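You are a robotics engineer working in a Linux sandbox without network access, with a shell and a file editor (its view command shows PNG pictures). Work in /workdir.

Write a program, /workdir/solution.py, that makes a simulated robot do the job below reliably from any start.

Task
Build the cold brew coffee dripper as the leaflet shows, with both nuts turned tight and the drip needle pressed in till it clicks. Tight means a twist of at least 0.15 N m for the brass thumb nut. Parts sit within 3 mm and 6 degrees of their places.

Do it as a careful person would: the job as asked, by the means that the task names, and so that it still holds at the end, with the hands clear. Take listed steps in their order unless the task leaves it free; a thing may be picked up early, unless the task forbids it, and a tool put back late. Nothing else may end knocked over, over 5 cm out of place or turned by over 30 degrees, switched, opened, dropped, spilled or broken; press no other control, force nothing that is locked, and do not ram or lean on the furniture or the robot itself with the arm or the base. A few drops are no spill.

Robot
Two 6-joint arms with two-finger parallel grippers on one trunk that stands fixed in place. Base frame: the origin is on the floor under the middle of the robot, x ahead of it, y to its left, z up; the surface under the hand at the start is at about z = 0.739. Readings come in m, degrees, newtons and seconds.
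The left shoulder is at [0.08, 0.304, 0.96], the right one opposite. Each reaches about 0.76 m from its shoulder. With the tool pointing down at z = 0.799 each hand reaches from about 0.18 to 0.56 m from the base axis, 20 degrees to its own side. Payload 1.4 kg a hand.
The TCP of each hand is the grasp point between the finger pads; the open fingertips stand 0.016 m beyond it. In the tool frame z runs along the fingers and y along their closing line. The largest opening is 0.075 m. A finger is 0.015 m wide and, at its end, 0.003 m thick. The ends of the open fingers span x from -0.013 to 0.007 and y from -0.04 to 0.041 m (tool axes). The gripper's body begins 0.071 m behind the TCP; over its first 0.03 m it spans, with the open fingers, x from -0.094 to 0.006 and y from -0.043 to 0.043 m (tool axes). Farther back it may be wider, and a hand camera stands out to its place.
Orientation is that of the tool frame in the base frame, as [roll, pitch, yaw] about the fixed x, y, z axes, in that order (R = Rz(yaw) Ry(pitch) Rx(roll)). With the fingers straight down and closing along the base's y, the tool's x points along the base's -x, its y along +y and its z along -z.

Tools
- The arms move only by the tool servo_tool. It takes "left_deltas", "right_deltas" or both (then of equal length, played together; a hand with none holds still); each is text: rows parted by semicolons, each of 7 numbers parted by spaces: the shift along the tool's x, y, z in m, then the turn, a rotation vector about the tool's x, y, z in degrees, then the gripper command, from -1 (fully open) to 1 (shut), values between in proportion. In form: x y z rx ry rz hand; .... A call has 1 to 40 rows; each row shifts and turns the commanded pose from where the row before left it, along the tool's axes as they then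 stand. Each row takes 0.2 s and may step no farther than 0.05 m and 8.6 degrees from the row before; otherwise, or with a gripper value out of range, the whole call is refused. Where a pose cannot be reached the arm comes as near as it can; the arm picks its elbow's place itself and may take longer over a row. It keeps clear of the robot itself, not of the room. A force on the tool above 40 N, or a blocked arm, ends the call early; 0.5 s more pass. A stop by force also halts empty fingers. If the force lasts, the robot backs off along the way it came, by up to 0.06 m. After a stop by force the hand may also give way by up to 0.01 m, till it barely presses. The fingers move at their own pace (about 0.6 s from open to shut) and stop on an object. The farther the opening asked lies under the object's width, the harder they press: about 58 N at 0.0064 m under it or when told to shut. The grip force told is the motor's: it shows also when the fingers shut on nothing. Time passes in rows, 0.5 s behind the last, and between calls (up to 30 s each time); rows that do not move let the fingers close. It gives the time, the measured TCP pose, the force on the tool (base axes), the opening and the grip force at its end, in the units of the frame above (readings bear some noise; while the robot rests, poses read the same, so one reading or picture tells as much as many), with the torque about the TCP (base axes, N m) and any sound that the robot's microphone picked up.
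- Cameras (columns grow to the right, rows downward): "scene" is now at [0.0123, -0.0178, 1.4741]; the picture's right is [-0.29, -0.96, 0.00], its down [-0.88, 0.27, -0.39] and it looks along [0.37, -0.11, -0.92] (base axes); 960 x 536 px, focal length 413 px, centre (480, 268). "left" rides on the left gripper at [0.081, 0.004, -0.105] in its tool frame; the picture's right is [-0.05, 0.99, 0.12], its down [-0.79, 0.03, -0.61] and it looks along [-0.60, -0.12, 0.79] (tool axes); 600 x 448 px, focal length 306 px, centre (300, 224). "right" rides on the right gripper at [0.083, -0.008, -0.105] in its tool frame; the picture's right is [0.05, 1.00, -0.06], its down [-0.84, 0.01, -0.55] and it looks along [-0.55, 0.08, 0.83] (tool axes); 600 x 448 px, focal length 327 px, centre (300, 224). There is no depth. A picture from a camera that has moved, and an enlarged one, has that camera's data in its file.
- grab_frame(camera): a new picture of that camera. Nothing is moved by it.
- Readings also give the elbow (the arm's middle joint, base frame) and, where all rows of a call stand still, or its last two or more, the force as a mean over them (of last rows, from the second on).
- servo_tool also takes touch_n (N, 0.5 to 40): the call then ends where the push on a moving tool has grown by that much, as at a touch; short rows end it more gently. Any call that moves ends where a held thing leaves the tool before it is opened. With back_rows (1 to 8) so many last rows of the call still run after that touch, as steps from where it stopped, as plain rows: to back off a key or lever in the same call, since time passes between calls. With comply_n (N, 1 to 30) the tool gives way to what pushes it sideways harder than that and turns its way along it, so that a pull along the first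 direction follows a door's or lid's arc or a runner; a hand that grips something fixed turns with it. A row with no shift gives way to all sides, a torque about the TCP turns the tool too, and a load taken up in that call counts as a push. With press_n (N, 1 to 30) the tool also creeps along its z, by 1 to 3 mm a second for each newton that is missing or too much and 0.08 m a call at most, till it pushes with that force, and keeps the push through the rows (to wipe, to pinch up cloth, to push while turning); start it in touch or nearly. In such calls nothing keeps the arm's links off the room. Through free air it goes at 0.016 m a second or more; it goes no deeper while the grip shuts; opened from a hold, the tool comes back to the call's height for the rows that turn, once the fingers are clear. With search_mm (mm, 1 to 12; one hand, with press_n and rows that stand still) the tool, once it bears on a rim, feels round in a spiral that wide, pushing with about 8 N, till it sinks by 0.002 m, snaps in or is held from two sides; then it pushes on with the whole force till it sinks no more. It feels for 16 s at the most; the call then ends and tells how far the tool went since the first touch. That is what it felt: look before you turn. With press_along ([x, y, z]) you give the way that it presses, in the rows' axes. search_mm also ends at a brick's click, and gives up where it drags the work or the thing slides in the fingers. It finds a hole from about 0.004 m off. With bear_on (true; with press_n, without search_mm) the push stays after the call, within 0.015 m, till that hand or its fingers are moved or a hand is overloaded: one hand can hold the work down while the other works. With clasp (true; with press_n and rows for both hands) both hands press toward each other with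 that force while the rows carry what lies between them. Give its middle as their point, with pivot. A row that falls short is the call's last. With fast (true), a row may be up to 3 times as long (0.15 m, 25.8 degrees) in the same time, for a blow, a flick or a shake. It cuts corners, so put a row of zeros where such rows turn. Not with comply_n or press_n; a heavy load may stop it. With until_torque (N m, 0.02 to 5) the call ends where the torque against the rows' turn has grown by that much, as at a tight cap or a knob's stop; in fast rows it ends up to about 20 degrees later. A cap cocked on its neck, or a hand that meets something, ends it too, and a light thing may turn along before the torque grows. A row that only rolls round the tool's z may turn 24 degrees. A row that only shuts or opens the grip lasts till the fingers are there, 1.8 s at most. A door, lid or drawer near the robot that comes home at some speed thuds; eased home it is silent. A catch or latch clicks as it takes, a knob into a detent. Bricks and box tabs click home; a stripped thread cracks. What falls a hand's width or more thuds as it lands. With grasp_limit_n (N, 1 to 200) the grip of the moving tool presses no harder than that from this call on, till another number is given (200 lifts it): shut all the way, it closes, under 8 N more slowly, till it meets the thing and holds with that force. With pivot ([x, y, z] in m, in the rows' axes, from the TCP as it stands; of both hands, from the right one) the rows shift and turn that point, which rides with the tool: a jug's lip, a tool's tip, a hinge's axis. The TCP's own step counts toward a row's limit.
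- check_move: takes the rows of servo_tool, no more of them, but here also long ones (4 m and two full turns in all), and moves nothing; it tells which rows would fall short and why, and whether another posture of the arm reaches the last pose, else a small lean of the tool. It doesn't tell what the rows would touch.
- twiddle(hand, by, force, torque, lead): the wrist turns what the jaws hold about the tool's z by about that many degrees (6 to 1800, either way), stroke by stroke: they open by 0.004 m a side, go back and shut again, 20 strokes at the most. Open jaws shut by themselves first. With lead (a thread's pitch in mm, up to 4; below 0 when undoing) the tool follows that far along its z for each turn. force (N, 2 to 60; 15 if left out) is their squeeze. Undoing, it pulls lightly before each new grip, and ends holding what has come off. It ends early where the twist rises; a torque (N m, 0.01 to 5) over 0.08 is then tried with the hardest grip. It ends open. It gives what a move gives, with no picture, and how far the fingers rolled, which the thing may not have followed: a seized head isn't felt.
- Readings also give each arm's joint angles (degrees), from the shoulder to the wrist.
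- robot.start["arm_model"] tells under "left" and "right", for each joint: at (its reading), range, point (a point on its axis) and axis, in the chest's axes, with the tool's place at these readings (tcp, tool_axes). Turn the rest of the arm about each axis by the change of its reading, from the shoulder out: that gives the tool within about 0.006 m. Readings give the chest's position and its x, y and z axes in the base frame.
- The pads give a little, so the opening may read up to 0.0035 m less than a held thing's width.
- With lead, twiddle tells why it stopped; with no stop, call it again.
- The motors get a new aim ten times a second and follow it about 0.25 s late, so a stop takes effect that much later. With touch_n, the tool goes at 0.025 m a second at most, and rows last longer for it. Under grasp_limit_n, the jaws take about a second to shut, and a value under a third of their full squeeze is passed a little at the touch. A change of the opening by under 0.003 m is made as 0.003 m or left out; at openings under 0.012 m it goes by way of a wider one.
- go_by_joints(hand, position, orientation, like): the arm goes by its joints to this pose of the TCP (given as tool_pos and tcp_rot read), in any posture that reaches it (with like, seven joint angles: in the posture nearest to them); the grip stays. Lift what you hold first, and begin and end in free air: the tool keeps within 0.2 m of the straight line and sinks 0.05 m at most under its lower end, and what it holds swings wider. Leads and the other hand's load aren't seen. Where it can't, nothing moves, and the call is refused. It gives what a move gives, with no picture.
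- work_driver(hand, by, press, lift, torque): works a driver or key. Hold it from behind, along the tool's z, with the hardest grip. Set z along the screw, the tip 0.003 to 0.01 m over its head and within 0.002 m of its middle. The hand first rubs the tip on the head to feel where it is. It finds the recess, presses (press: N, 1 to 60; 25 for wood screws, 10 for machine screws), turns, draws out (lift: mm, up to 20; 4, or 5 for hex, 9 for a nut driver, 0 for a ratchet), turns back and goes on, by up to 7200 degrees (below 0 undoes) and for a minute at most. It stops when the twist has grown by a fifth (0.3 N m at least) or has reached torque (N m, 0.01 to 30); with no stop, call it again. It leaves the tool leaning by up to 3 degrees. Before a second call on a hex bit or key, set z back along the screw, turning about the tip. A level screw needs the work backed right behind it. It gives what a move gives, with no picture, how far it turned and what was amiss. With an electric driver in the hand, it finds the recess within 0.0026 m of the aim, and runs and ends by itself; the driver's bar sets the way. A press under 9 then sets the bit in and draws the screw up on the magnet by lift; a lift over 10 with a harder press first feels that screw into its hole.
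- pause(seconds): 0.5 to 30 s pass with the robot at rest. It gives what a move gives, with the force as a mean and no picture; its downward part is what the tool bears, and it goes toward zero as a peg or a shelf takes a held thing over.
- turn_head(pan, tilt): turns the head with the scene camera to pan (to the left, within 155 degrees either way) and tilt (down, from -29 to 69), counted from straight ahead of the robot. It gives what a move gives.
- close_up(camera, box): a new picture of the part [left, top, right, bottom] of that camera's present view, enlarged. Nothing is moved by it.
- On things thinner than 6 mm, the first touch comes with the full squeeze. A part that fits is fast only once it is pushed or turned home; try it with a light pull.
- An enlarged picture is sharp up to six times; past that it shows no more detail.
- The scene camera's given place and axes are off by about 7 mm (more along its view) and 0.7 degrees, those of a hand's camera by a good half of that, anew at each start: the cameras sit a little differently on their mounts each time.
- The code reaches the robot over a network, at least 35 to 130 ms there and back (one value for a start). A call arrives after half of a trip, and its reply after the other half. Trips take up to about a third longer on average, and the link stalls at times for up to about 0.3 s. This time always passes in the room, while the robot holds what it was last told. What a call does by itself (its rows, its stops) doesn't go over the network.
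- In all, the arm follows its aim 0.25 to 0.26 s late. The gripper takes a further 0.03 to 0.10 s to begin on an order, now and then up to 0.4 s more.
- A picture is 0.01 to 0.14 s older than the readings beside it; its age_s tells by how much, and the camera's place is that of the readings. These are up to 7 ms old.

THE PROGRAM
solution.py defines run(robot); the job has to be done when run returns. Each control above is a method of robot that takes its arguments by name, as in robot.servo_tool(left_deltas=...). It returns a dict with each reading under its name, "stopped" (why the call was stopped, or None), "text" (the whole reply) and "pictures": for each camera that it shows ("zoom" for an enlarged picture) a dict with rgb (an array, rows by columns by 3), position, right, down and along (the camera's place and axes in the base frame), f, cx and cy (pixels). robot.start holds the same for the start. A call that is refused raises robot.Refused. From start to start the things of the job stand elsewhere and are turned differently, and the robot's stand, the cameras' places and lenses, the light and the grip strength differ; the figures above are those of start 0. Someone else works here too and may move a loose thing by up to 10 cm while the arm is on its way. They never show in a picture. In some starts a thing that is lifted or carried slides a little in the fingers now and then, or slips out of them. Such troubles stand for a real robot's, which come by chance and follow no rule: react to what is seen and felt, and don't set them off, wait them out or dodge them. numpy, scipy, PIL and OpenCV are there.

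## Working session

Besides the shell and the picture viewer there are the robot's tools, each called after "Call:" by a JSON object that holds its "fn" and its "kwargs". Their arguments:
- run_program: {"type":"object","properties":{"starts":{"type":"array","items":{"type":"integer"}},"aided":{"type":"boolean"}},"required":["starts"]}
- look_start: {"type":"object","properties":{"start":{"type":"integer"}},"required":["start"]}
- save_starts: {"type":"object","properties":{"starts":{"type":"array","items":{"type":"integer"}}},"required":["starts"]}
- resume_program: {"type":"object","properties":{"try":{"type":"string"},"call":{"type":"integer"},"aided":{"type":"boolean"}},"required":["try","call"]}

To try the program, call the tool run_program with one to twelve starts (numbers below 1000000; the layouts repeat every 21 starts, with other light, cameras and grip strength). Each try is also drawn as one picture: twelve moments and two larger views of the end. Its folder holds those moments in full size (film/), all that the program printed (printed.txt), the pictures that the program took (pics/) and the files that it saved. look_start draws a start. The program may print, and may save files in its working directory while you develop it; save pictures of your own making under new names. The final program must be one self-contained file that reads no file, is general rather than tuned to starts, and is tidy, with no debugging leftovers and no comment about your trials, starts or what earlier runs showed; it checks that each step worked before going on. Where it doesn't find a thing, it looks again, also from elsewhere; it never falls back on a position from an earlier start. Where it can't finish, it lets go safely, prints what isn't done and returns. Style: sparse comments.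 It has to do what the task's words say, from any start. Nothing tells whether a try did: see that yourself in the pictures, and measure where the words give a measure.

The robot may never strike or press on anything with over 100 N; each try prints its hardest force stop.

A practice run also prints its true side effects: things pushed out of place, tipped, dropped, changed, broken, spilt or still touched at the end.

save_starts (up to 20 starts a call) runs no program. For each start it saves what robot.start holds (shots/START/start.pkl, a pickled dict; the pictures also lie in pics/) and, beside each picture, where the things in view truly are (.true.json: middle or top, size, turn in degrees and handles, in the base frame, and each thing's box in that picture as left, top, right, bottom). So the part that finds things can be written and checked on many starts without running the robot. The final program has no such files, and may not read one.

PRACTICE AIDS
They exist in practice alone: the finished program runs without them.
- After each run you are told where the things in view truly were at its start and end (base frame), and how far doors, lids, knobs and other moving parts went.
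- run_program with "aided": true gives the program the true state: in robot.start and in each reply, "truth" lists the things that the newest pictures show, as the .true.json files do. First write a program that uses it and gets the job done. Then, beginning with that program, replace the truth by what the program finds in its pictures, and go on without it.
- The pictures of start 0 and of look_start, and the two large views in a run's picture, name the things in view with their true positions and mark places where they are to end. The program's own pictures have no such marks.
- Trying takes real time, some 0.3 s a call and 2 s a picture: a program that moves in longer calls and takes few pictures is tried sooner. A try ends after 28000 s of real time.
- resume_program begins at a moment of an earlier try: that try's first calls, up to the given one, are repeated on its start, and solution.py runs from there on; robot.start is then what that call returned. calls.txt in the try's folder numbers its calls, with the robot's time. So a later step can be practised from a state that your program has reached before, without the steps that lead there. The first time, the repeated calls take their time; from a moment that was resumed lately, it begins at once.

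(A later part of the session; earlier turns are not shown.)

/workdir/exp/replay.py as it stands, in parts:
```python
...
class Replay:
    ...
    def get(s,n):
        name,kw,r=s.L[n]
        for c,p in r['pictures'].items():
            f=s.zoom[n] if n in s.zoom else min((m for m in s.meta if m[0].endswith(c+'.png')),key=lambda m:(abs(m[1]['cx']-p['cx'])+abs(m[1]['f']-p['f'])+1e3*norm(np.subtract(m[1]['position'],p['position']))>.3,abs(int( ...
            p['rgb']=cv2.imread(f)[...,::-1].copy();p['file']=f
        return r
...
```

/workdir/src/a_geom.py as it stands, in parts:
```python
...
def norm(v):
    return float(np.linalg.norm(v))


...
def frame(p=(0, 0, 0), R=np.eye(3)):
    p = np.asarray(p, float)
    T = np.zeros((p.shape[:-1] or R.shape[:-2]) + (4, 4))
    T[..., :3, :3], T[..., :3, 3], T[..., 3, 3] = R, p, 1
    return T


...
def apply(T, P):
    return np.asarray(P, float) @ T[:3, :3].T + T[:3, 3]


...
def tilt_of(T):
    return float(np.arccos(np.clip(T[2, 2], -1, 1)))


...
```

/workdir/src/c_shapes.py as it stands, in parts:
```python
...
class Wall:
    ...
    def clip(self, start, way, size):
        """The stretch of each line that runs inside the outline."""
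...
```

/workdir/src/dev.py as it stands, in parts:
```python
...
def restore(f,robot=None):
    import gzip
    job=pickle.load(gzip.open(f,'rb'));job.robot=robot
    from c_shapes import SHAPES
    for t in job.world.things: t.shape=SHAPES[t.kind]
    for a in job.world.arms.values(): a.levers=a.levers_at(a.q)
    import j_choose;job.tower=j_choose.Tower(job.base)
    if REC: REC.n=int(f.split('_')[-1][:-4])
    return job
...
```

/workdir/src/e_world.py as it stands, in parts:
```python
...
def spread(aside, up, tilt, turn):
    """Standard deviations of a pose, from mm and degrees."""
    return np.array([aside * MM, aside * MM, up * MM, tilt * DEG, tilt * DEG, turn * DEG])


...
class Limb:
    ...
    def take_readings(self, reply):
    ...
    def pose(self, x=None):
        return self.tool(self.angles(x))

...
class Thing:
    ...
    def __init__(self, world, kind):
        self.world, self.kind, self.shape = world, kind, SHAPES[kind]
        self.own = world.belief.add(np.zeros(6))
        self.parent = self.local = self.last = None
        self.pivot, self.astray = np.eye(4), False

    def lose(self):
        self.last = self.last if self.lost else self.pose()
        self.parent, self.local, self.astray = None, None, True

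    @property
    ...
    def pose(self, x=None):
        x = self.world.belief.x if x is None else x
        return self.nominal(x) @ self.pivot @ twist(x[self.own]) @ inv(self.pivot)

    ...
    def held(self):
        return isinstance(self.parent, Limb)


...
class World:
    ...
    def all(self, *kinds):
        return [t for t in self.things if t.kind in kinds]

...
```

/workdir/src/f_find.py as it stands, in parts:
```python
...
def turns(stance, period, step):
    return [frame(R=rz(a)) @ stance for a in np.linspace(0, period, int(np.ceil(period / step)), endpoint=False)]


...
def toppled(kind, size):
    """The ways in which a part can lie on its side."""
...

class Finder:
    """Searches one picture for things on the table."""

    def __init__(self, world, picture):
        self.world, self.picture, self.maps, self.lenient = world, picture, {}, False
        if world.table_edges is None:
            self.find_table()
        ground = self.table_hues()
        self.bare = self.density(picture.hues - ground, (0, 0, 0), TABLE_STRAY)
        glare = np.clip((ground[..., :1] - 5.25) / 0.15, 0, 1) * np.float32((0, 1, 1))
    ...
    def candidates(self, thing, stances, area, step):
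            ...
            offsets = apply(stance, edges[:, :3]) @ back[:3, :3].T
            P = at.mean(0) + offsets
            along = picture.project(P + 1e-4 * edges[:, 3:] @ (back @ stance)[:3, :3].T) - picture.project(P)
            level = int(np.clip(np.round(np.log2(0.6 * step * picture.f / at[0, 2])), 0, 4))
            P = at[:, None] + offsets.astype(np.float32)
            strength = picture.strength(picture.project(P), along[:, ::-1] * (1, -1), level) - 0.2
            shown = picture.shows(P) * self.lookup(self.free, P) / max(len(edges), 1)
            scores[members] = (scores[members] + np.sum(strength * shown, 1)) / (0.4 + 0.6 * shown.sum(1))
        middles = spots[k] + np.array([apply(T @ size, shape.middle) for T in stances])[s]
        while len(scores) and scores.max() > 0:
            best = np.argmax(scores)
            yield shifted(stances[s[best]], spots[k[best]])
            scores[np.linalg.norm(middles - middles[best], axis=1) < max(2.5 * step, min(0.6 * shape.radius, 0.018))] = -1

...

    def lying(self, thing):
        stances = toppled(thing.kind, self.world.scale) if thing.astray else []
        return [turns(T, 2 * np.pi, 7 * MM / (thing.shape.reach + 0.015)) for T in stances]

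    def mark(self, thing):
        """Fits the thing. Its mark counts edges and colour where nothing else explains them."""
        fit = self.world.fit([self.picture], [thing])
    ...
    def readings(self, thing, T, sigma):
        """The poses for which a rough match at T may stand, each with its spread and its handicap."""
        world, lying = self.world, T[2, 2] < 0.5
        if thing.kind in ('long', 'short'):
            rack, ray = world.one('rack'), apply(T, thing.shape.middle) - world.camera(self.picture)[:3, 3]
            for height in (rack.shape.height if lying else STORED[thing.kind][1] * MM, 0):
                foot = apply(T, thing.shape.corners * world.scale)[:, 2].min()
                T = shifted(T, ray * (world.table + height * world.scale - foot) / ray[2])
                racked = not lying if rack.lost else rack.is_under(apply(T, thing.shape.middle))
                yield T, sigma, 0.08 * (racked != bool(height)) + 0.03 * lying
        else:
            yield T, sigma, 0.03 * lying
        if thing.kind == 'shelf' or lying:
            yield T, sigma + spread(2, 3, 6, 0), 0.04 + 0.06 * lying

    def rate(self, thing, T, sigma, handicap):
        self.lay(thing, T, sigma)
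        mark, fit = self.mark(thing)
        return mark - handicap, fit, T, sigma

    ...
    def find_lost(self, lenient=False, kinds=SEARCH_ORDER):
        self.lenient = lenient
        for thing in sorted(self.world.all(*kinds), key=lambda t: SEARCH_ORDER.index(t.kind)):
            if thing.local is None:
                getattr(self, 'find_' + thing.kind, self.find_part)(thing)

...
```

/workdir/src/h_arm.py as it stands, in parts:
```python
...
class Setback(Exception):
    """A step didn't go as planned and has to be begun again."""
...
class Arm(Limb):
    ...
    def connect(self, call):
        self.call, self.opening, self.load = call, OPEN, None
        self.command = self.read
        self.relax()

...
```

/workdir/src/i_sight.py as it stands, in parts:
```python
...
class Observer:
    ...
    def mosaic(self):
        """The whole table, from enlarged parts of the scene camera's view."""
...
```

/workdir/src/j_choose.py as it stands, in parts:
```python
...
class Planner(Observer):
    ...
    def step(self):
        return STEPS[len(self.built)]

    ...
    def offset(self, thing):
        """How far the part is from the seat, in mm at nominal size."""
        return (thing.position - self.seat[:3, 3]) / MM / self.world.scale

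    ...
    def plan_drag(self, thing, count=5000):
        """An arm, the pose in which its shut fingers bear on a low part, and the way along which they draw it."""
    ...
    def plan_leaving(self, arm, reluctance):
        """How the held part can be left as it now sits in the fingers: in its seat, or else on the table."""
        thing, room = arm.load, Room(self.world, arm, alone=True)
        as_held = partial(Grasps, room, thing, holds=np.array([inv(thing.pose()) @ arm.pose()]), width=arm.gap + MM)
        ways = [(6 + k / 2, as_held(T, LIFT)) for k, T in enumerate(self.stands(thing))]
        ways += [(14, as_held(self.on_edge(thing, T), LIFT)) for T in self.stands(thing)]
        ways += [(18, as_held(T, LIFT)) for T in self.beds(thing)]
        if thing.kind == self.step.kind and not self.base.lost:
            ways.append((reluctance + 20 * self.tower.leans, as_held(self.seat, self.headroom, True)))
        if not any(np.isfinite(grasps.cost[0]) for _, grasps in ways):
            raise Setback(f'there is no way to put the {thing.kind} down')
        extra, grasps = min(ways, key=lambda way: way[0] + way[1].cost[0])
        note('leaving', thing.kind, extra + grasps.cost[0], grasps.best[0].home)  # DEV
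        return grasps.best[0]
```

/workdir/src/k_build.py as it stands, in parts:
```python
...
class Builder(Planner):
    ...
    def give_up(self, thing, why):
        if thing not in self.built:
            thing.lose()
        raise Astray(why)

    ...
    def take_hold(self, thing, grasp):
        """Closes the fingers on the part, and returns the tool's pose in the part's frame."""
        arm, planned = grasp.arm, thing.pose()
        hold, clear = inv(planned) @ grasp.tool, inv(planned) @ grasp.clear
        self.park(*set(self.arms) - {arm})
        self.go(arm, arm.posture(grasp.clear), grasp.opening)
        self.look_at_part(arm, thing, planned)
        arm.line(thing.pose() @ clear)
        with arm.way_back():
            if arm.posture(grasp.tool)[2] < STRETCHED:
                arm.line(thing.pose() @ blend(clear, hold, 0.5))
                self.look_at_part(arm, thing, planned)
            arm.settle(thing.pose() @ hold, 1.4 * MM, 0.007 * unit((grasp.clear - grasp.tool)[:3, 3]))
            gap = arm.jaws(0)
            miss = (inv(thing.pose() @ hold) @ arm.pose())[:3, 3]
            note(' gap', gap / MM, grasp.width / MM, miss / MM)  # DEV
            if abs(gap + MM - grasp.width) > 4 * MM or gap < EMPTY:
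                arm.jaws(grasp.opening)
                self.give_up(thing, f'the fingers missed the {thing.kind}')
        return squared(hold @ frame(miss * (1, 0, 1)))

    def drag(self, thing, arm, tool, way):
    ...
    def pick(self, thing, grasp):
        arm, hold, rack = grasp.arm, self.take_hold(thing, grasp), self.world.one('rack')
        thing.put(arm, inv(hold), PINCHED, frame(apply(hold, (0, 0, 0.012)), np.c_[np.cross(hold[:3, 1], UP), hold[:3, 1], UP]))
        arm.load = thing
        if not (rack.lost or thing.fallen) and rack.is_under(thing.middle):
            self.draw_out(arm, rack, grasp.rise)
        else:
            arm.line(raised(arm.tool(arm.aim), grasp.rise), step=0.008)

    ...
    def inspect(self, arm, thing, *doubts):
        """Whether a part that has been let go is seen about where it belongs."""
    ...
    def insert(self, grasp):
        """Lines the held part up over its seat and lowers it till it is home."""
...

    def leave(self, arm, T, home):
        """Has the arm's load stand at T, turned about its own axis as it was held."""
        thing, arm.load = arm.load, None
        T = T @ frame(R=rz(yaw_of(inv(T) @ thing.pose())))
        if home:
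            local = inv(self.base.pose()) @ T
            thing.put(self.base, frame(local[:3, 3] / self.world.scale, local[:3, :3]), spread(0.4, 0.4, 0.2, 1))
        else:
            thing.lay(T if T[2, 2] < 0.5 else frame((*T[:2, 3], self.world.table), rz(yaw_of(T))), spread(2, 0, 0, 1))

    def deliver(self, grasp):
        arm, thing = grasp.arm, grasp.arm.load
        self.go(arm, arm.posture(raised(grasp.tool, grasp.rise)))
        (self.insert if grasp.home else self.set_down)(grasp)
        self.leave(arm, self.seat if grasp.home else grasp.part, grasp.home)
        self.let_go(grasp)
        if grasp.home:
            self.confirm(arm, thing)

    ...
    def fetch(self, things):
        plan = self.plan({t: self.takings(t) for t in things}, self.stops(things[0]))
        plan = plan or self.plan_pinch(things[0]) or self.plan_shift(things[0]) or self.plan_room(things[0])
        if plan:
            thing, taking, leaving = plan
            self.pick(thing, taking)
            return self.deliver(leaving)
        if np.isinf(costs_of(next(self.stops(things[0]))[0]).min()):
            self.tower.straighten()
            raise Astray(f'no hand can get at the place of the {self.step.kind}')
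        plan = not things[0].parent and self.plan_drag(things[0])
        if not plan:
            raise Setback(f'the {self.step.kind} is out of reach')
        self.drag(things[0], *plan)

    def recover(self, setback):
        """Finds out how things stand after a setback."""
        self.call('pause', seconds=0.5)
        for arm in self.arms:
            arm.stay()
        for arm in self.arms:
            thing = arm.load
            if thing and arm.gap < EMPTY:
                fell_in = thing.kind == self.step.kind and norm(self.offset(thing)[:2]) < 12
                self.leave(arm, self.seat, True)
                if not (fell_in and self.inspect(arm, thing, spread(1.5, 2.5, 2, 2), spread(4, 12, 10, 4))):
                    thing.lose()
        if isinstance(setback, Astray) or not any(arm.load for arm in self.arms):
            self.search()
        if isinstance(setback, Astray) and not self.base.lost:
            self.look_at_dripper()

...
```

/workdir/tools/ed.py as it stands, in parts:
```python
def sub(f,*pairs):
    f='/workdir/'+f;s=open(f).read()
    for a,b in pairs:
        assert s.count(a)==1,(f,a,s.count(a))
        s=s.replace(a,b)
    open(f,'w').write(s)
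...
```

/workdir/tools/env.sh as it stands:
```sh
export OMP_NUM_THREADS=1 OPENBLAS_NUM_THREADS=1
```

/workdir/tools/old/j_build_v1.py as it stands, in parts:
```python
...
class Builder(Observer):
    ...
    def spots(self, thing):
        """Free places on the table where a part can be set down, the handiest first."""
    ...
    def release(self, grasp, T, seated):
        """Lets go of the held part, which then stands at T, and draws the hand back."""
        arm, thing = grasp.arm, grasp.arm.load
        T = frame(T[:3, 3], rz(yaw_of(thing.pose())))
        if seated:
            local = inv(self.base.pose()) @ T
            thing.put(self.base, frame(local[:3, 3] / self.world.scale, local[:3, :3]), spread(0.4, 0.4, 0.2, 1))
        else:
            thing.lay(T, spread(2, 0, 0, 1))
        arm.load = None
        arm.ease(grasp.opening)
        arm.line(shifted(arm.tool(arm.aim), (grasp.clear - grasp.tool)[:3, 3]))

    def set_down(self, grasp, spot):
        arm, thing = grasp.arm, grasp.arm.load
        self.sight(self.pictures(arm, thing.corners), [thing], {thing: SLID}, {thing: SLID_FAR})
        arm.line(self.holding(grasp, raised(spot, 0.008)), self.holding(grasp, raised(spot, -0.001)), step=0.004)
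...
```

```bash
cd /workdir && for s in 465 476 469; do echo == $s; grep -n -E "SETBACK|find (filter|beaker|funnel)" runs/051_start$s/say.txt | tail -42 | head -22 | cut -c1-210; ls runs/051_start$s/*.pkl | tr '\n' ' ' | sed 's/runs.051_start....//g'; done
```

```text
== 465
440:446/691/988 find filter 0.74 (0.44 1.00 0.68) [ 839. -373.] lying 0.71 (0.54 1.00 0.56) [ 839. -373.] lying 0.70 (0.58 1.00 0.37) [ 166. -428.] lying 0.65 (0.61 1.00 0.38) [ 166. -428.] lying
441:448/695/993 find filter 0.79 (0.48 1.00 0.70) [ 793. -390.] lying 0.73 (0.42 0.91 0.77) [ 828. -376.] lying 0.70 (0.47 0.94 0.75) [ 828. -376.] lying 0.70 (0.39 0.91 0.81) [ 839. -373.] lying
443:450/699/998 find filter 0.59 (0.82 0.24 0.16) [ 445. -186.] lying 0.41 (0.98 0.29 0.29) [ 439. -187.] lying 0.15 (0.00 0.35 0.49) [ 600. -296.] lying 0.08 (0.00 0.35 0.49) [ 600. -296.] lying
445:453/709/1007 find filter 0.71 (0.52 1.00 0.41) [728. 850.] 0.66 (0.36 1.00 0.63) [764. 850.] 0.61 (0.36 1.00 0.51) [744. 850.] 0.26 (0.00 0.35 0.69) [832. -72.] lying
447:455/713/1012 find filter 0.40 (0.21 0.85 0.46) [240.  90.] 0.32 (0.00 0.53 0.79) [275. 140.] lying 0.32 (0.00 0.65 0.80) [240.  98.] lying 0.32 (0.00 0.62 0.79) [248. 118.] lying
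448:457/718/1016 find filter
450:459/722/1021 find filter 0.32 (0.00 0.68 0.70) [763.  15.] lying 0.32 (0.00 0.79 0.70) [819.  27.] lying 0.32 (0.00 0.68 0.69) [738.  11.] lying 0.30 (0.00 0.76 0.66) [775.  19.] lying
451:460/727/1026 find filter 0.85 (0.82 0.44 0.22) [534. 236.] lying 0.77 (0.81 0.41 0.26) [534. 236.] lying 0.60 (0.66 0.21 0.35) [529. 240.] lying 0.56 (0.70 0.21 0.35) [529. 240.] lying
452:460/727/1026 SETBACK Astray("the filter isn't to be seen")
465:470/731/1036 find filter 0.88 (0.86 0.44 0.22) [534. 236.] lying 0.82 (0.87 0.41 0.25) [534. 236.] lying 0.82 (0.87 0.41 0.25) [530. 248.] lying 0.82 (0.86 0.41 0.25) [542. 248.] lying
467:472/738/1041 find filter 0.77 (0.43 1.00 0.92) [860. 726.] 0.75 (0.41 1.00 0.93) [860. 750.] 0.75 (0.44 1.00 0.89) [869. 730.] lying 0.73 (0.42 1.00 0.86) [869. 754.] lying
469:474/742/1045 find filter 0.34 (0.00 0.44 0.86) [ 496. -182.] 0.31 (0.00 0.62 0.67) [605. -78.] lying 0.28 (0.00 0.62 0.62) [ 685. -290.] lying 0.26 (0.00 0.29 0.83) [ 500. -162.]
470:476/747/1049 find filter
472:478/751/1054 find filter 0.90 (0.64 0.44 0.71) [847. 788.] lying 0.89 (0.63 0.44 0.79) [852. 796.] lying 0.88 (0.60 0.65 0.78) [846. 784.] lying 0.85 (0.64 0.68 0.77) [846. 784.] lying
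474:481/759/1060 find filter 0.69 (0.48 1.00 0.49) [ 849. -382.] lying 0.63 (0.49 1.00 0.49) [ 849. -382.] lying 0.51 (0.36 1.00 0.39) [ 816. -383.] lying 0.36 (0.35 1.00 0.24) [ 816. -383.] lying
476:483/763/1064 find filter 0.83 (0.99 1.00 0.36) [800.  90.] lying 0.77 (0.99 1.00 0.34) [800.  90.] lying 0.38 (0.04 0.94 0.73) [860. 138.] 0.35 (0.02 1.00 0.69) [848. 126.]
477:485/767/1067 find filter
478:486/772/1072 find filter 0.88 (0.86 0.44 0.22) [534. 236.] lying 0.82 (0.87 0.41 0.25) [534. 236.] lying 0.82 (0.86 0.41 0.25) [542. 248.] lying 0.82 (0.87 0.41 0.25) [530. 248.] lying
500:500/826/1152 find filter 1.07 (0.83 0.65 0.62) [511. 179.] lying 1.07 (0.83 0.65 0.60) [515. 185.] lying 0.99 (0.80 0.65 0.64) [520. 191.] lying 0.98 (0.82 0.65 0.57) [511. 179.] lying
519:513/880/1224 find filter 0.85 (0.80 0.62 0.22) [519. 199.] lying 0.79 (0.80 0.62 0.24) [519. 199.] lying 0.79 (0.79 0.62 0.26) [510. 201.] lying 0.47 (0.47 0.68 0.11) [500. 192.] lying
521:515/887/1231 find filter 0.81 (0.74 0.26 0.61) [556. 274.] 0.51 (0.47 0.38 0.42) [568. 278.] 0.32 (0.00 0.56 0.71) [ 520. -216.] lying 0.32 (0.00 0.56 0.69) [ 516. -204.] lying
523:517/892/1235 find filter 0.80 (0.56 1.00 0.57) [ 879. -347.] lying 0.76 (0.45 1.00 0.65) [ 860. -366.] 0.72 (0.46 1.00 0.59) [ 867. -349.] lying 0.65 (0.38 0.41 0.72) [ 209. -438.] lying
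log.pkl state_133.pkl state_208.pkl state_235.pkl state_265.pkl state_29.pkl state_296.pkl state_345.pkl state_54.pkl == 476
17:11/10/50 find funnel 1.21 (0.87 1.00 0.74) [464. 486.] 0.82 (0.48 1.00 0.86) [ 296. -234.]
20:11/10/51 find filter 1.10 (0.77 1.00 0.74) [460. 302.] 1.09 (0.77 1.00 0.74) [468. 310.] 0.73 (0.45 1.00 0.57) [448. 298.] 0.58 (0.28 1.00 0.62) [752. 382.]
23:11/10/52 find beaker 0.91 (0.57 1.00 0.79) [756. 386.] 0.76 (0.41 1.00 0.74) [740. 378.] 0.75 (0.40 1.00 0.74) [772. 394.] 0.63 (0.36 1.00 0.56) [792. 406.]
55:63/124/166 SETBACK forced drop beaker [0.71 0.35 0.92] 0
56:65/125/167 SETBACK Stopped('dropped')
75:76/132/183 find beaker 0.84 (0.53 0.46 0.89) [736. 386.] lying 0.76 (0.52 0.46 0.89) [736. 386.] lying 0.67 (0.36 0.50 0.75) [679. 424.] lying 0.61 (0.37 0.50 0.75) [679. 424.] lying
77:78/139/192 find beaker 0.83 (0.52 0.57 0.94) [729. 386.] lying 0.77 (0.53 0.57 0.94) [729. 386.] lying 0.67 (0.37 0.43 0.78) [688. 437.] lying 0.67 (0.36 0.51 0.70) [704. 437.] lying
79:80/145/206 find beaker 0.87 (0.63 1.00 0.87) [ 866. -616.] lying 0.85 (0.53 1.00 0.70) [ 854. -511.] lying 0.83 (0.52 1.00 0.68) [ 849. -495.] lying 0.83 (0.51 1.00 0.79) [ 866. -616.] lying
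85:85/162/257 SETBACK Setback('the beaker is out of reach')
105:95/194/285 find beaker 0.85 (0.54 0.47 0.89) [736. 386.] lying 0.78 (0.53 0.47 0.89) [736. 386.] lying 0.55 (0.33 0.29 0.93) [663. 440.] lying 0.51 (0.31 0.27 0.92) [732. 402.] lying
110:95/194/315 SETBACK Setback('the beaker is out of reach')
130:105/228/346 find beaker 0.83 (0.52 0.45 0.89) [736. 386.] lying 0.76 (0.52 0.47 0.89) [736. 386.] lying 0.55 (0.34 0.29 0.90) [663. 440.] lying 0.53 (0.31 0.29 0.92) [732. 402.] lying
135:105/228/378 SETBACK Setback('the beaker is out of reach')
155:115/261/407 find beaker 0.84 (0.53 0.46 0.89) [736. 386.] lying 0.77 (0.52 0.48 0.90) [736. 386.] lying 0.53 (0.31 0.29 0.91) [732. 402.] lying 0.51 (0.31 0.26 0.91) [707. 369.] lying
160:115/261/439 SETBACK Setback('the beaker is out of reach')
180:125/294/472 find beaker 0.84 (0.53 0.46 0.89) [736. 386.] lying 0.77 (0.53 0.48 0.89) [736. 386.] lying 0.52 (0.31 0.29 0.91) [732. 402.] lying 0.52 (0.33 0.25 0.90) [707. 369.] lying
185:125/294/504 SETBACK Setback('the beaker is out of reach')
205:135/327/533 find beaker 0.83 (0.52 0.47 0.89) [736. 386.] lying 0.77 (0.52 0.47 0.89) [736. 386.] lying 0.55 (0.34 0.29 0.90) [663. 440.] lying 0.53 (0.32 0.29 0.91) [732. 402.] lying
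210:135/327/584 SETBACK Setback('the beaker is out of reach')
230:145/360/614 find beaker 0.83 (0.52 0.46 0.89) [736. 386.] lying 0.76 (0.52 0.48 0.89) [736. 386.] lying 0.55 (0.34 0.29 0.90) [663. 440.] lying 0.52 (0.31 0.28 0.92) [732. 402.] lying
235:145/360/647 SETBACK Setback('the beaker is out of reach')
log.pkl state_29.pkl state_50.pkl == 469
216:201/333/425 find funnel 0.85 (0.52 0.46 0.88) [492. 150.] 0.18 (0.00 0.17 0.70) [ 772. -406.] 0.17 (0.00 0.15 0.69) [ 800. -418.] 0.16 (0.00 0.14 0.69) [ 828. -430.]
217:202/339/430 find funnel 0.86 (0.54 0.77 0.66) [460. 150.] 0.85 (0.51 0.73 0.91) [476. 158.] 0.85 (0.51 0.65 0.90) [488. 146.] 0.83 (0.49 0.52 0.74) [472. 138.]
221:203/339/431 SETBACK Astray("the funnel isn't to be seen")
239:213/342/441 find funnel 0.87 (0.54 0.77 0.67) [460. 150.] 0.85 (0.51 0.65 0.88) [488. 146.] 0.84 (0.51 0.73 0.91) [476. 158.] 0.84 (0.50 0.52 0.74) [472. 138.]
241:215/348/445 find funnel 0.94 (0.61 0.60 0.94) [476. 154.] 0.93 (0.59 0.75 0.79) [460. 162.] 0.81 (0.48 0.49 0.70) [464. 142.] -0.09 (0.28 0.02 0.09) [548. 202.]
243:217/352/449 find funnel 0.91 (0.57 1.00 0.76) [ 856. -594.] 0.88 (0.55 0.62 0.93) [472. 154.] 0.60 (0.26 0.56 0.83) [ 168. -606.] 0.24 (0.00 0.26 0.84) [ 408. -414.]
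245:219/357/453 find funnel 0.83 (0.49 1.00 0.82) [ 824. -594.] 0.80 (0.49 1.00 0.64) [ 784. -594.] 0.77 (0.43 1.00 0.88) [ 856. -594.] 0.60 (0.46 0.90 0.31) [ 176. -606.]
247:221/360/457 find funnel 0.87 (0.56 0.74 0.64) [464. 154.] 0.83 (0.50 0.54 0.92) [492. 150.] 0.80 (0.50 0.51 0.63) [476. 142.] 0.63 (0.37 0.68 0.54) [ 296. -602.]
249:224/369/463 find funnel 0.69 (0.63 0.37 0.42) [ 816. -418.] 0.25 (0.00 0.28 0.70) [ 856. -414.] 0.18 (0.00 0.19 0.69) [ 836. -418.]
251:226/373/467 find funnel 0.88 (0.76 0.63 0.67) [288. 186.] 0.20 (0.00 0.20 0.87) [316. 310.] 0.13 (0.00 0.09 0.81) [324. 326.] 0.10 (0.00 0.04 0.69) [324. 346.]
253:228/377/471 find funnel 0.77 (0.47 0.42 0.66) [472. 146.] 0.66 (0.35 0.69 0.62) [472. 166.] 0.38 (0.40 0.05 0.57) [480. 126.] 0.34 (0.48 0.07 0.29) [464. 118.]
255:230/381/475 find funnel 0.30 (0.00 0.37 0.71) [ 716. -582.] 0.19 (0.00 0.20 0.69) [ 696. -530.] 0.17 (0.00 0.15 0.82) [ 676. -418.] 0.12 (0.00 0.11 0.65) [ 664. -454.]
256:231/385/478 find funnel 0.87 (0.54 0.77 0.67) [460. 150.] 0.85 (0.51 0.65 0.88) [488. 146.] 0.85 (0.51 0.52 0.74) [472. 138.] 0.84 (0.50 0.73 0.90) [476. 158.]
260:232/385/479 SETBACK Astray("the funnel isn't to be seen")
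278:242/389/490 find funnel 0.85 (0.52 0.52 0.74) [472. 138.] 0.85 (0.54 0.77 0.66) [460. 150.] 0.85 (0.52 0.65 0.90) [488. 146.] 0.84 (0.50 0.73 0.91) [476. 158.]
280:244/394/494 find funnel 0.12 (0.00 0.09 0.68) [808. 458.] 0.11 (0.00 0.14 0.60) [752. 446.] 0.09 (0.00 0.12 0.58) [824. 466.] 0.07 (0.00 0.04 0.64) [856. 470.]
282:246/397/497 find funnel 0.72 (0.45 1.00 0.56) [800. 650.] 0.50 (0.38 1.00 0.27) [768. 650.]
284:248/403/502 find funnel 0.69 (0.45 1.00 0.50) [ 656. -594.] 0.52 (0.39 1.00 0.28) [ 640. -586.] 0.50 (0.36 1.00 0.29) [ 568. -590.] 0.48 (0.33 0.74 0.32) [ 544. -590.]
286:250/406/507 find funnel 0.88 (0.55 0.56 0.93) [488. 150.] 0.84 (0.50 0.73 0.88) [480. 166.] 0.82 (0.49 0.48 0.71) [476. 138.] 0.82 (0.49 0.74 0.69) [464. 154.]
288:253/416/517 find funnel 0.67 (0.44 0.36 0.61) [748. 650.] 0.50 (0.89 0.14 0.19) [ 668. -326.] 0.11 (0.00 0.12 0.62) [ 728. -318.] 0.07 (0.00 0.09 0.58) [ 704. -322.]
290:255/421/522 find funnel 0.33 (0.00 0.42 0.69) [ 860. -302.] 0.21 (0.00 0.32 0.56) [ 796. -334.] 0.11 (0.00 0.16 0.56) [ 712. -378.] -0.08 (0.00 0.01 0.37) [ 744. -390.]
292:257/425/526 find funnel 0.73 (0.40 0.59 0.68) [544. 646.] 0.67 (0.33 1.00 0.69) [836. 650.] 0.64 (0.30 1.00 0.73) [804. 650.] 0.46 (0.33 0.59 0.28) [540. 622.]
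log.pkl state_104.pkl state_29.pkl state_54.pkl 
```

```bash
cd /workdir && . tools/env.sh && cat > /tmp/e1.py <<'EOF'
import sys; sys.path.insert(0,'tools')
from ed import *
sub('src/e_world.py',
 ("self.parent = self.local = self.last = None\n","self.parent = self.local = self.last = self.fell_from = None\n"),
 ("""        self.last = self.last if self.lost else self.pose()
        self.parent, self.local, self.astray = None, None, True
""","""        if not self.lost:
            self.last, self.fell_from = self.pose(), self.middle if self.parent else self.fell_from
        self.parent, self.local, self.astray = None, None, True

    def remoteness(self, spots):
        \"\"\"What speaks against its having rolled to these spots after a fall.\"\"\"
        if self.fell_from is None:
            return 0
        return np.clip(0.4 * np.linalg.norm((spots - self.fell_from)[..., :2], axis=-1) - 0.1, -0.03, 0.18)
"""))
sub('src/f_find.py',
 ("""        middles = spots[k] + np.array([apply(T @ size, shape.middle) for T in stances])[s]
""","""        middles = spots[k] + np.array([apply(T @ size, shape.middle) for T in stances])[s]
        scores -= thing.remoteness(middles) / 2
"""),
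 ("""    def lying(self, thing):
        stances = toppled(thing.kind, self.world.scale) if thing.astray else []
        return [turns(T, 2 * np.pi, 7 * MM / (thing.shape.reach + 0.015)) for T in stances]
""","""    def lying(self, thing):
        stances = toppled(thing.kind, self.world.scale) if thing.astray else []
        if self.lenient and thing.fell_from is not None:
            stances += propped(thing.kind, self.world.scale)
        return [turns(T, 2 * np.pi, 7 * MM / (thing.shape.reach + 0.015) / norm(T[:2, 2])) for T in stances]
"""),
 ("""class Finder:
""","""def propped(kind, size):
    \"\"\"The ways in which a part can lean on the edge of another thing.\"\"\"
    shape = SHAPES[kind]
    swings = ry(np.array((20, 42, 64, 138, 160) if shape.height < 1.4 * shape.radius else (25, 70, 110)) * DEG)
    return [frame(-size * (R @ shape.middle * (1, 1, 0) + UP * np.min(shape.corners @ R[2])), R) for R in swings]


class Finder:
"""),
 ("        if thing.kind == 'shelf' or lying:\n            yield T, sigma + spread(2, 3, 6, 0), 0.04 + 0.06 * lying","        if thing.kind == 'shelf' or T[2, 2] < 0.95:\n            yield T, sigma + spread(2, 3, 6, 0), 0.04 + 0.06 * (thing.kind != 'shelf')"),
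 ("            yield T, sigma, 0.03 * lying\n","            yield T, sigma, 0.03 * (T[2, 2] < 0.95)\n"),
 ("        return mark - handicap, fit, T, sigma","        return mark - handicap - thing.remoteness(thing.middle), fit, T, sigma"))
sub('src/k_build.py',
 ("            if abs(gap + MM - grasp.width) > 4 * MM or gap < EMPTY:\n","            widest = 2 * thing.shape.high[1] * self.world.scale if thing.fallen else grasp.width\n            if not max(EMPTY, grasp.width - 5 * MM) < gap < widest + 3 * MM:\n"),
 ("        arm.load = thing\n","        arm.load, arm.held_width = thing, max(grasp.width, arm.gap + MM)\n"),
 ("""                fell_in = thing.kind == self.step.kind and norm(self.offset(thing)[:2]) < 12
                self.leave(arm, self.seat, True)
                if not (fell_in and self.inspect(arm, thing, spread(1.5, 2.5, 2, 2), spread(4, 12, 10, 4))):
                    thing.lose()
""","""                arm.load = None
                if thing.kind == self.step.kind and not self.base.lost and norm(self.offset(thing)[:2]) < 12:
                    self.leave(thing, self.seat, True)
                    if self.inspect(arm, thing, spread(1.5, 2.5, 2, 2), spread(4, 12, 10, 4)):
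                        continue
                thing.lose()
"""),
 ("""    def leave(self, arm, T, home):
        \"\"\"Has the arm's load stand at T, turned about its own axis as it was held.\"\"\"
        thing, arm.load = arm.load, None
""","""    def leave(self, thing, T, home):
        \"\"\"Has the part stand at T, turned about its own axis as it was held.\"\"\"
"""),
 ("        self.leave(arm, self.seat if grasp.home else grasp.part, grasp.home)\n","        self.leave(thing, self.seat if grasp.home else grasp.part, grasp.home)\n        arm.load = None\n"),
 ("""        plan = not things[0].parent and self.plan_drag(things[0])
        if not plan:
            raise Setback(f'the {self.step.kind} is out of reach')
        self.drag(things[0], *plan)
""","""        if things[0].parent:
            raise Setback(f'no hand can get at the {self.step.kind}')
        plan = self.plan_drag(things[0])
        if not plan:
            self.give_up(things[0], f'the {self.step.kind} is out of reach')
        self.drag(things[0], *plan)
"""))
sub('src/j_choose.py',("width=arm.gap + MM)","width=arm.held_width)"))
sub('src/h_arm.py',("self.call, self.opening, self.load = call, OPEN, None","self.call, self.opening, self.load, self.held_width = call, OPEN, None, 0.0"))
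sub('src/dev.py',("    for t in job.world.things: t.shape=SHAPES[t.kind]\n","    for t in job.world.things: t.shape=SHAPES[t.kind];t.__dict__.setdefault('fell_from',None)\n"))
EOF
python /tmp/e1.py; grep -n "leave(\|\.load *=" exp/mock.py exp/top.py src/*.py | head -20
cat > exp/rp1.py <<'EOF'
from replay import *
import time
d,n,stop=sys.argv[1],int(sys.argv[2]),int(sys.argv[3])
# replays to the drop, then searches the logged pictures
R=Replay(d,n,10**6);dev.OUT=open('/dev/null','w');dev.checkpoint=lambda j:None
job=dev.restore(f'{d}/state_{n}.pkl',R);kind=sys.argv[4];at=np.array(eval(sys.argv[5]))
t=[t for t in job.world.all(kind) if t not in job.built][0];t.lose();t.fell_from=at
dev.OUT=sys.stdout
k=stop
while not(R.L[k][0]=='grab_frame' and R.L[k][1]['camera']=='scene' and R.L[k+6][0]=='close_up'): k+=1
j=k
while 'left_tool_pos' not in R.L[j][2]: j-=1
for a in job.arms: a.take_readings(R.L[j][2])
R.n=k-1;f=Finder(job.world,job.mosaic())
for len_ in (False,True):
    t0=time.time();f.find_lost(len_,[kind]);print(time.time()-t0,None if t.lost else (t.middle*1000,tilt_of(t.pose())/DEG))
print([(x['name'],x['centre'],x.get('tilt')) for x in R.L[k][2].get('truth',[]) if kind in x['name']])
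EOF
timeout 200 python exp/rp1.py runs/051_start469 104 120 funnel "(.45,.15,.9)" | cut -c1-250;  timeout 200 python exp/rp1.py runs/051_start476 50 66 beaker "(.71,.35,.9)"| cut -c1-250; grep "forced drop" runs/051_start465/say.txt runs/051_start469/say.txt
```

```text
src/k_build.py:408:    def leave(self, thing, T, home):
src/k_build.py:421:        self.leave(thing, self.seat if grasp.home else grasp.part, grasp.home)
src/k_build.py:422:        arm.load = None
src/k_build.py:485:                arm.load = None
src/k_build.py:487:                    self.leave(thing, self.seat, True)
 find funnel 0.87 (0.51 0.73 0.91) [476. 154.] 0.86 (0.49 0.52 0.72) [468. 138.] 0.84 (0.48 0.59 0.88) [492. 146.] 0.77 (0.41 0.95 0.67) [468. 170.]
0.6019625663757324 None
 find funnel 1.15 (0.88 0.83 0.92) [477. 152.] 1.06 (0.72 0.84 0.91) [477. 152.] 0.92 (0.65 0.68 0.86) [475. 156.] 0.91 (0.57 0.67 0.93) [483. 142.]
2.879246711730957 (array([471.78, 155.91, 758.63]), 48.61338981056131)
[('beaker funnel', [0.47, 0.155, 0.763], 49)]
 find beaker 0.87 (0.53 0.46 0.89) [732. 386.] lying 0.80 (0.53 0.47 0.89) [732. 386.] lying 0.70 (0.44 0.43 0.88) [677. 436.] lying 0.70 (0.36 0.50 0.76) [677. 436.] lying
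2.3771538734436035 (array([696.75, 410.37, 763.18]), 90.0)
1.8596649169921875e-05 (array([696.75, 410.37, 763.18]), 90.0)
[('coffee beaker', [0.696, 0.412, 0.763], 90), ('beaker funnel', [0.475, 0.49, 0.749], 0)]
runs/051_start465/say.txt:63/124/171 SETBACK forced drop beaker [0.4 0.26 0.88] 0
runs/051_start465/say.txt:143/219/314 SETBACK forced drop funnel [0.58 0.06 0.83] 0
runs/051_start465/say.txt:306/432/652 SETBACK forced drop amber [0.41 0.38 0.92] 0
runs/051_start465/say.txt:355/494/747 SETBACK forced drop filter [0.54 0.27 0.89] 0
runs/051_start469/say.txt:64/129/174 SETBACK forced drop beaker [0.44 0.37 0.85] 0
runs/051_start469/say.txt:114/203/277 SETBACK forced drop funnel [0.47 0.12 0.87] 0
```

```bash
cd /workdir && . tools/env.sh && (timeout 200 python exp/rp1.py runs/051_start465 345 358 filter "(.54,.27,.89)" | cut -c1-250) & (cd /workdir; . tools/env.sh; timeout 280 python exp/mock.py 6 13 2>&1 | tail -5 | cut -c1-200); wait; cd /workdir; cp exp/main.py solution.py; cat solution.py
```

```text
 find filter 0.72 (0.83 0.26 0.16) [541. 261.] lying 0.66 (0.83 0.26 0.18) [541. 261.] lying 0.61 (0.63 0.24 0.37) [537. 260.] lying 0.53 (0.72 0.24 0.17) [537. 260.] lying
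2.269137144088745 None
 find filter 0.72 (0.83 0.26 0.16) [541. 261.] lying 0.67 (0.84 0.26 0.18) [540. 259.] lying 0.66 (0.83 0.26 0.18) [541. 261.] lying 0.63 (0.78 0.21 0.22) [534. 255.] lying
4.348179578781128 None
[('steel filter', [0.519, 0.249, 0.751], 105)]
6 built 17 sim 770 calls 360 cpu 32 
13 built 17 sim 739 calls 339 cpu 26 
import sys; sys.path.insert(0,'/workdir/src')
import k_build, dev, traceback
dev.LIMIT=5400
def run(robot):
    try: k_build.run(robot)
    except dev.Done: pass
    except Exception: dev.note(traceback.format_exc());print(traceback.format_exc()[-600:])
```

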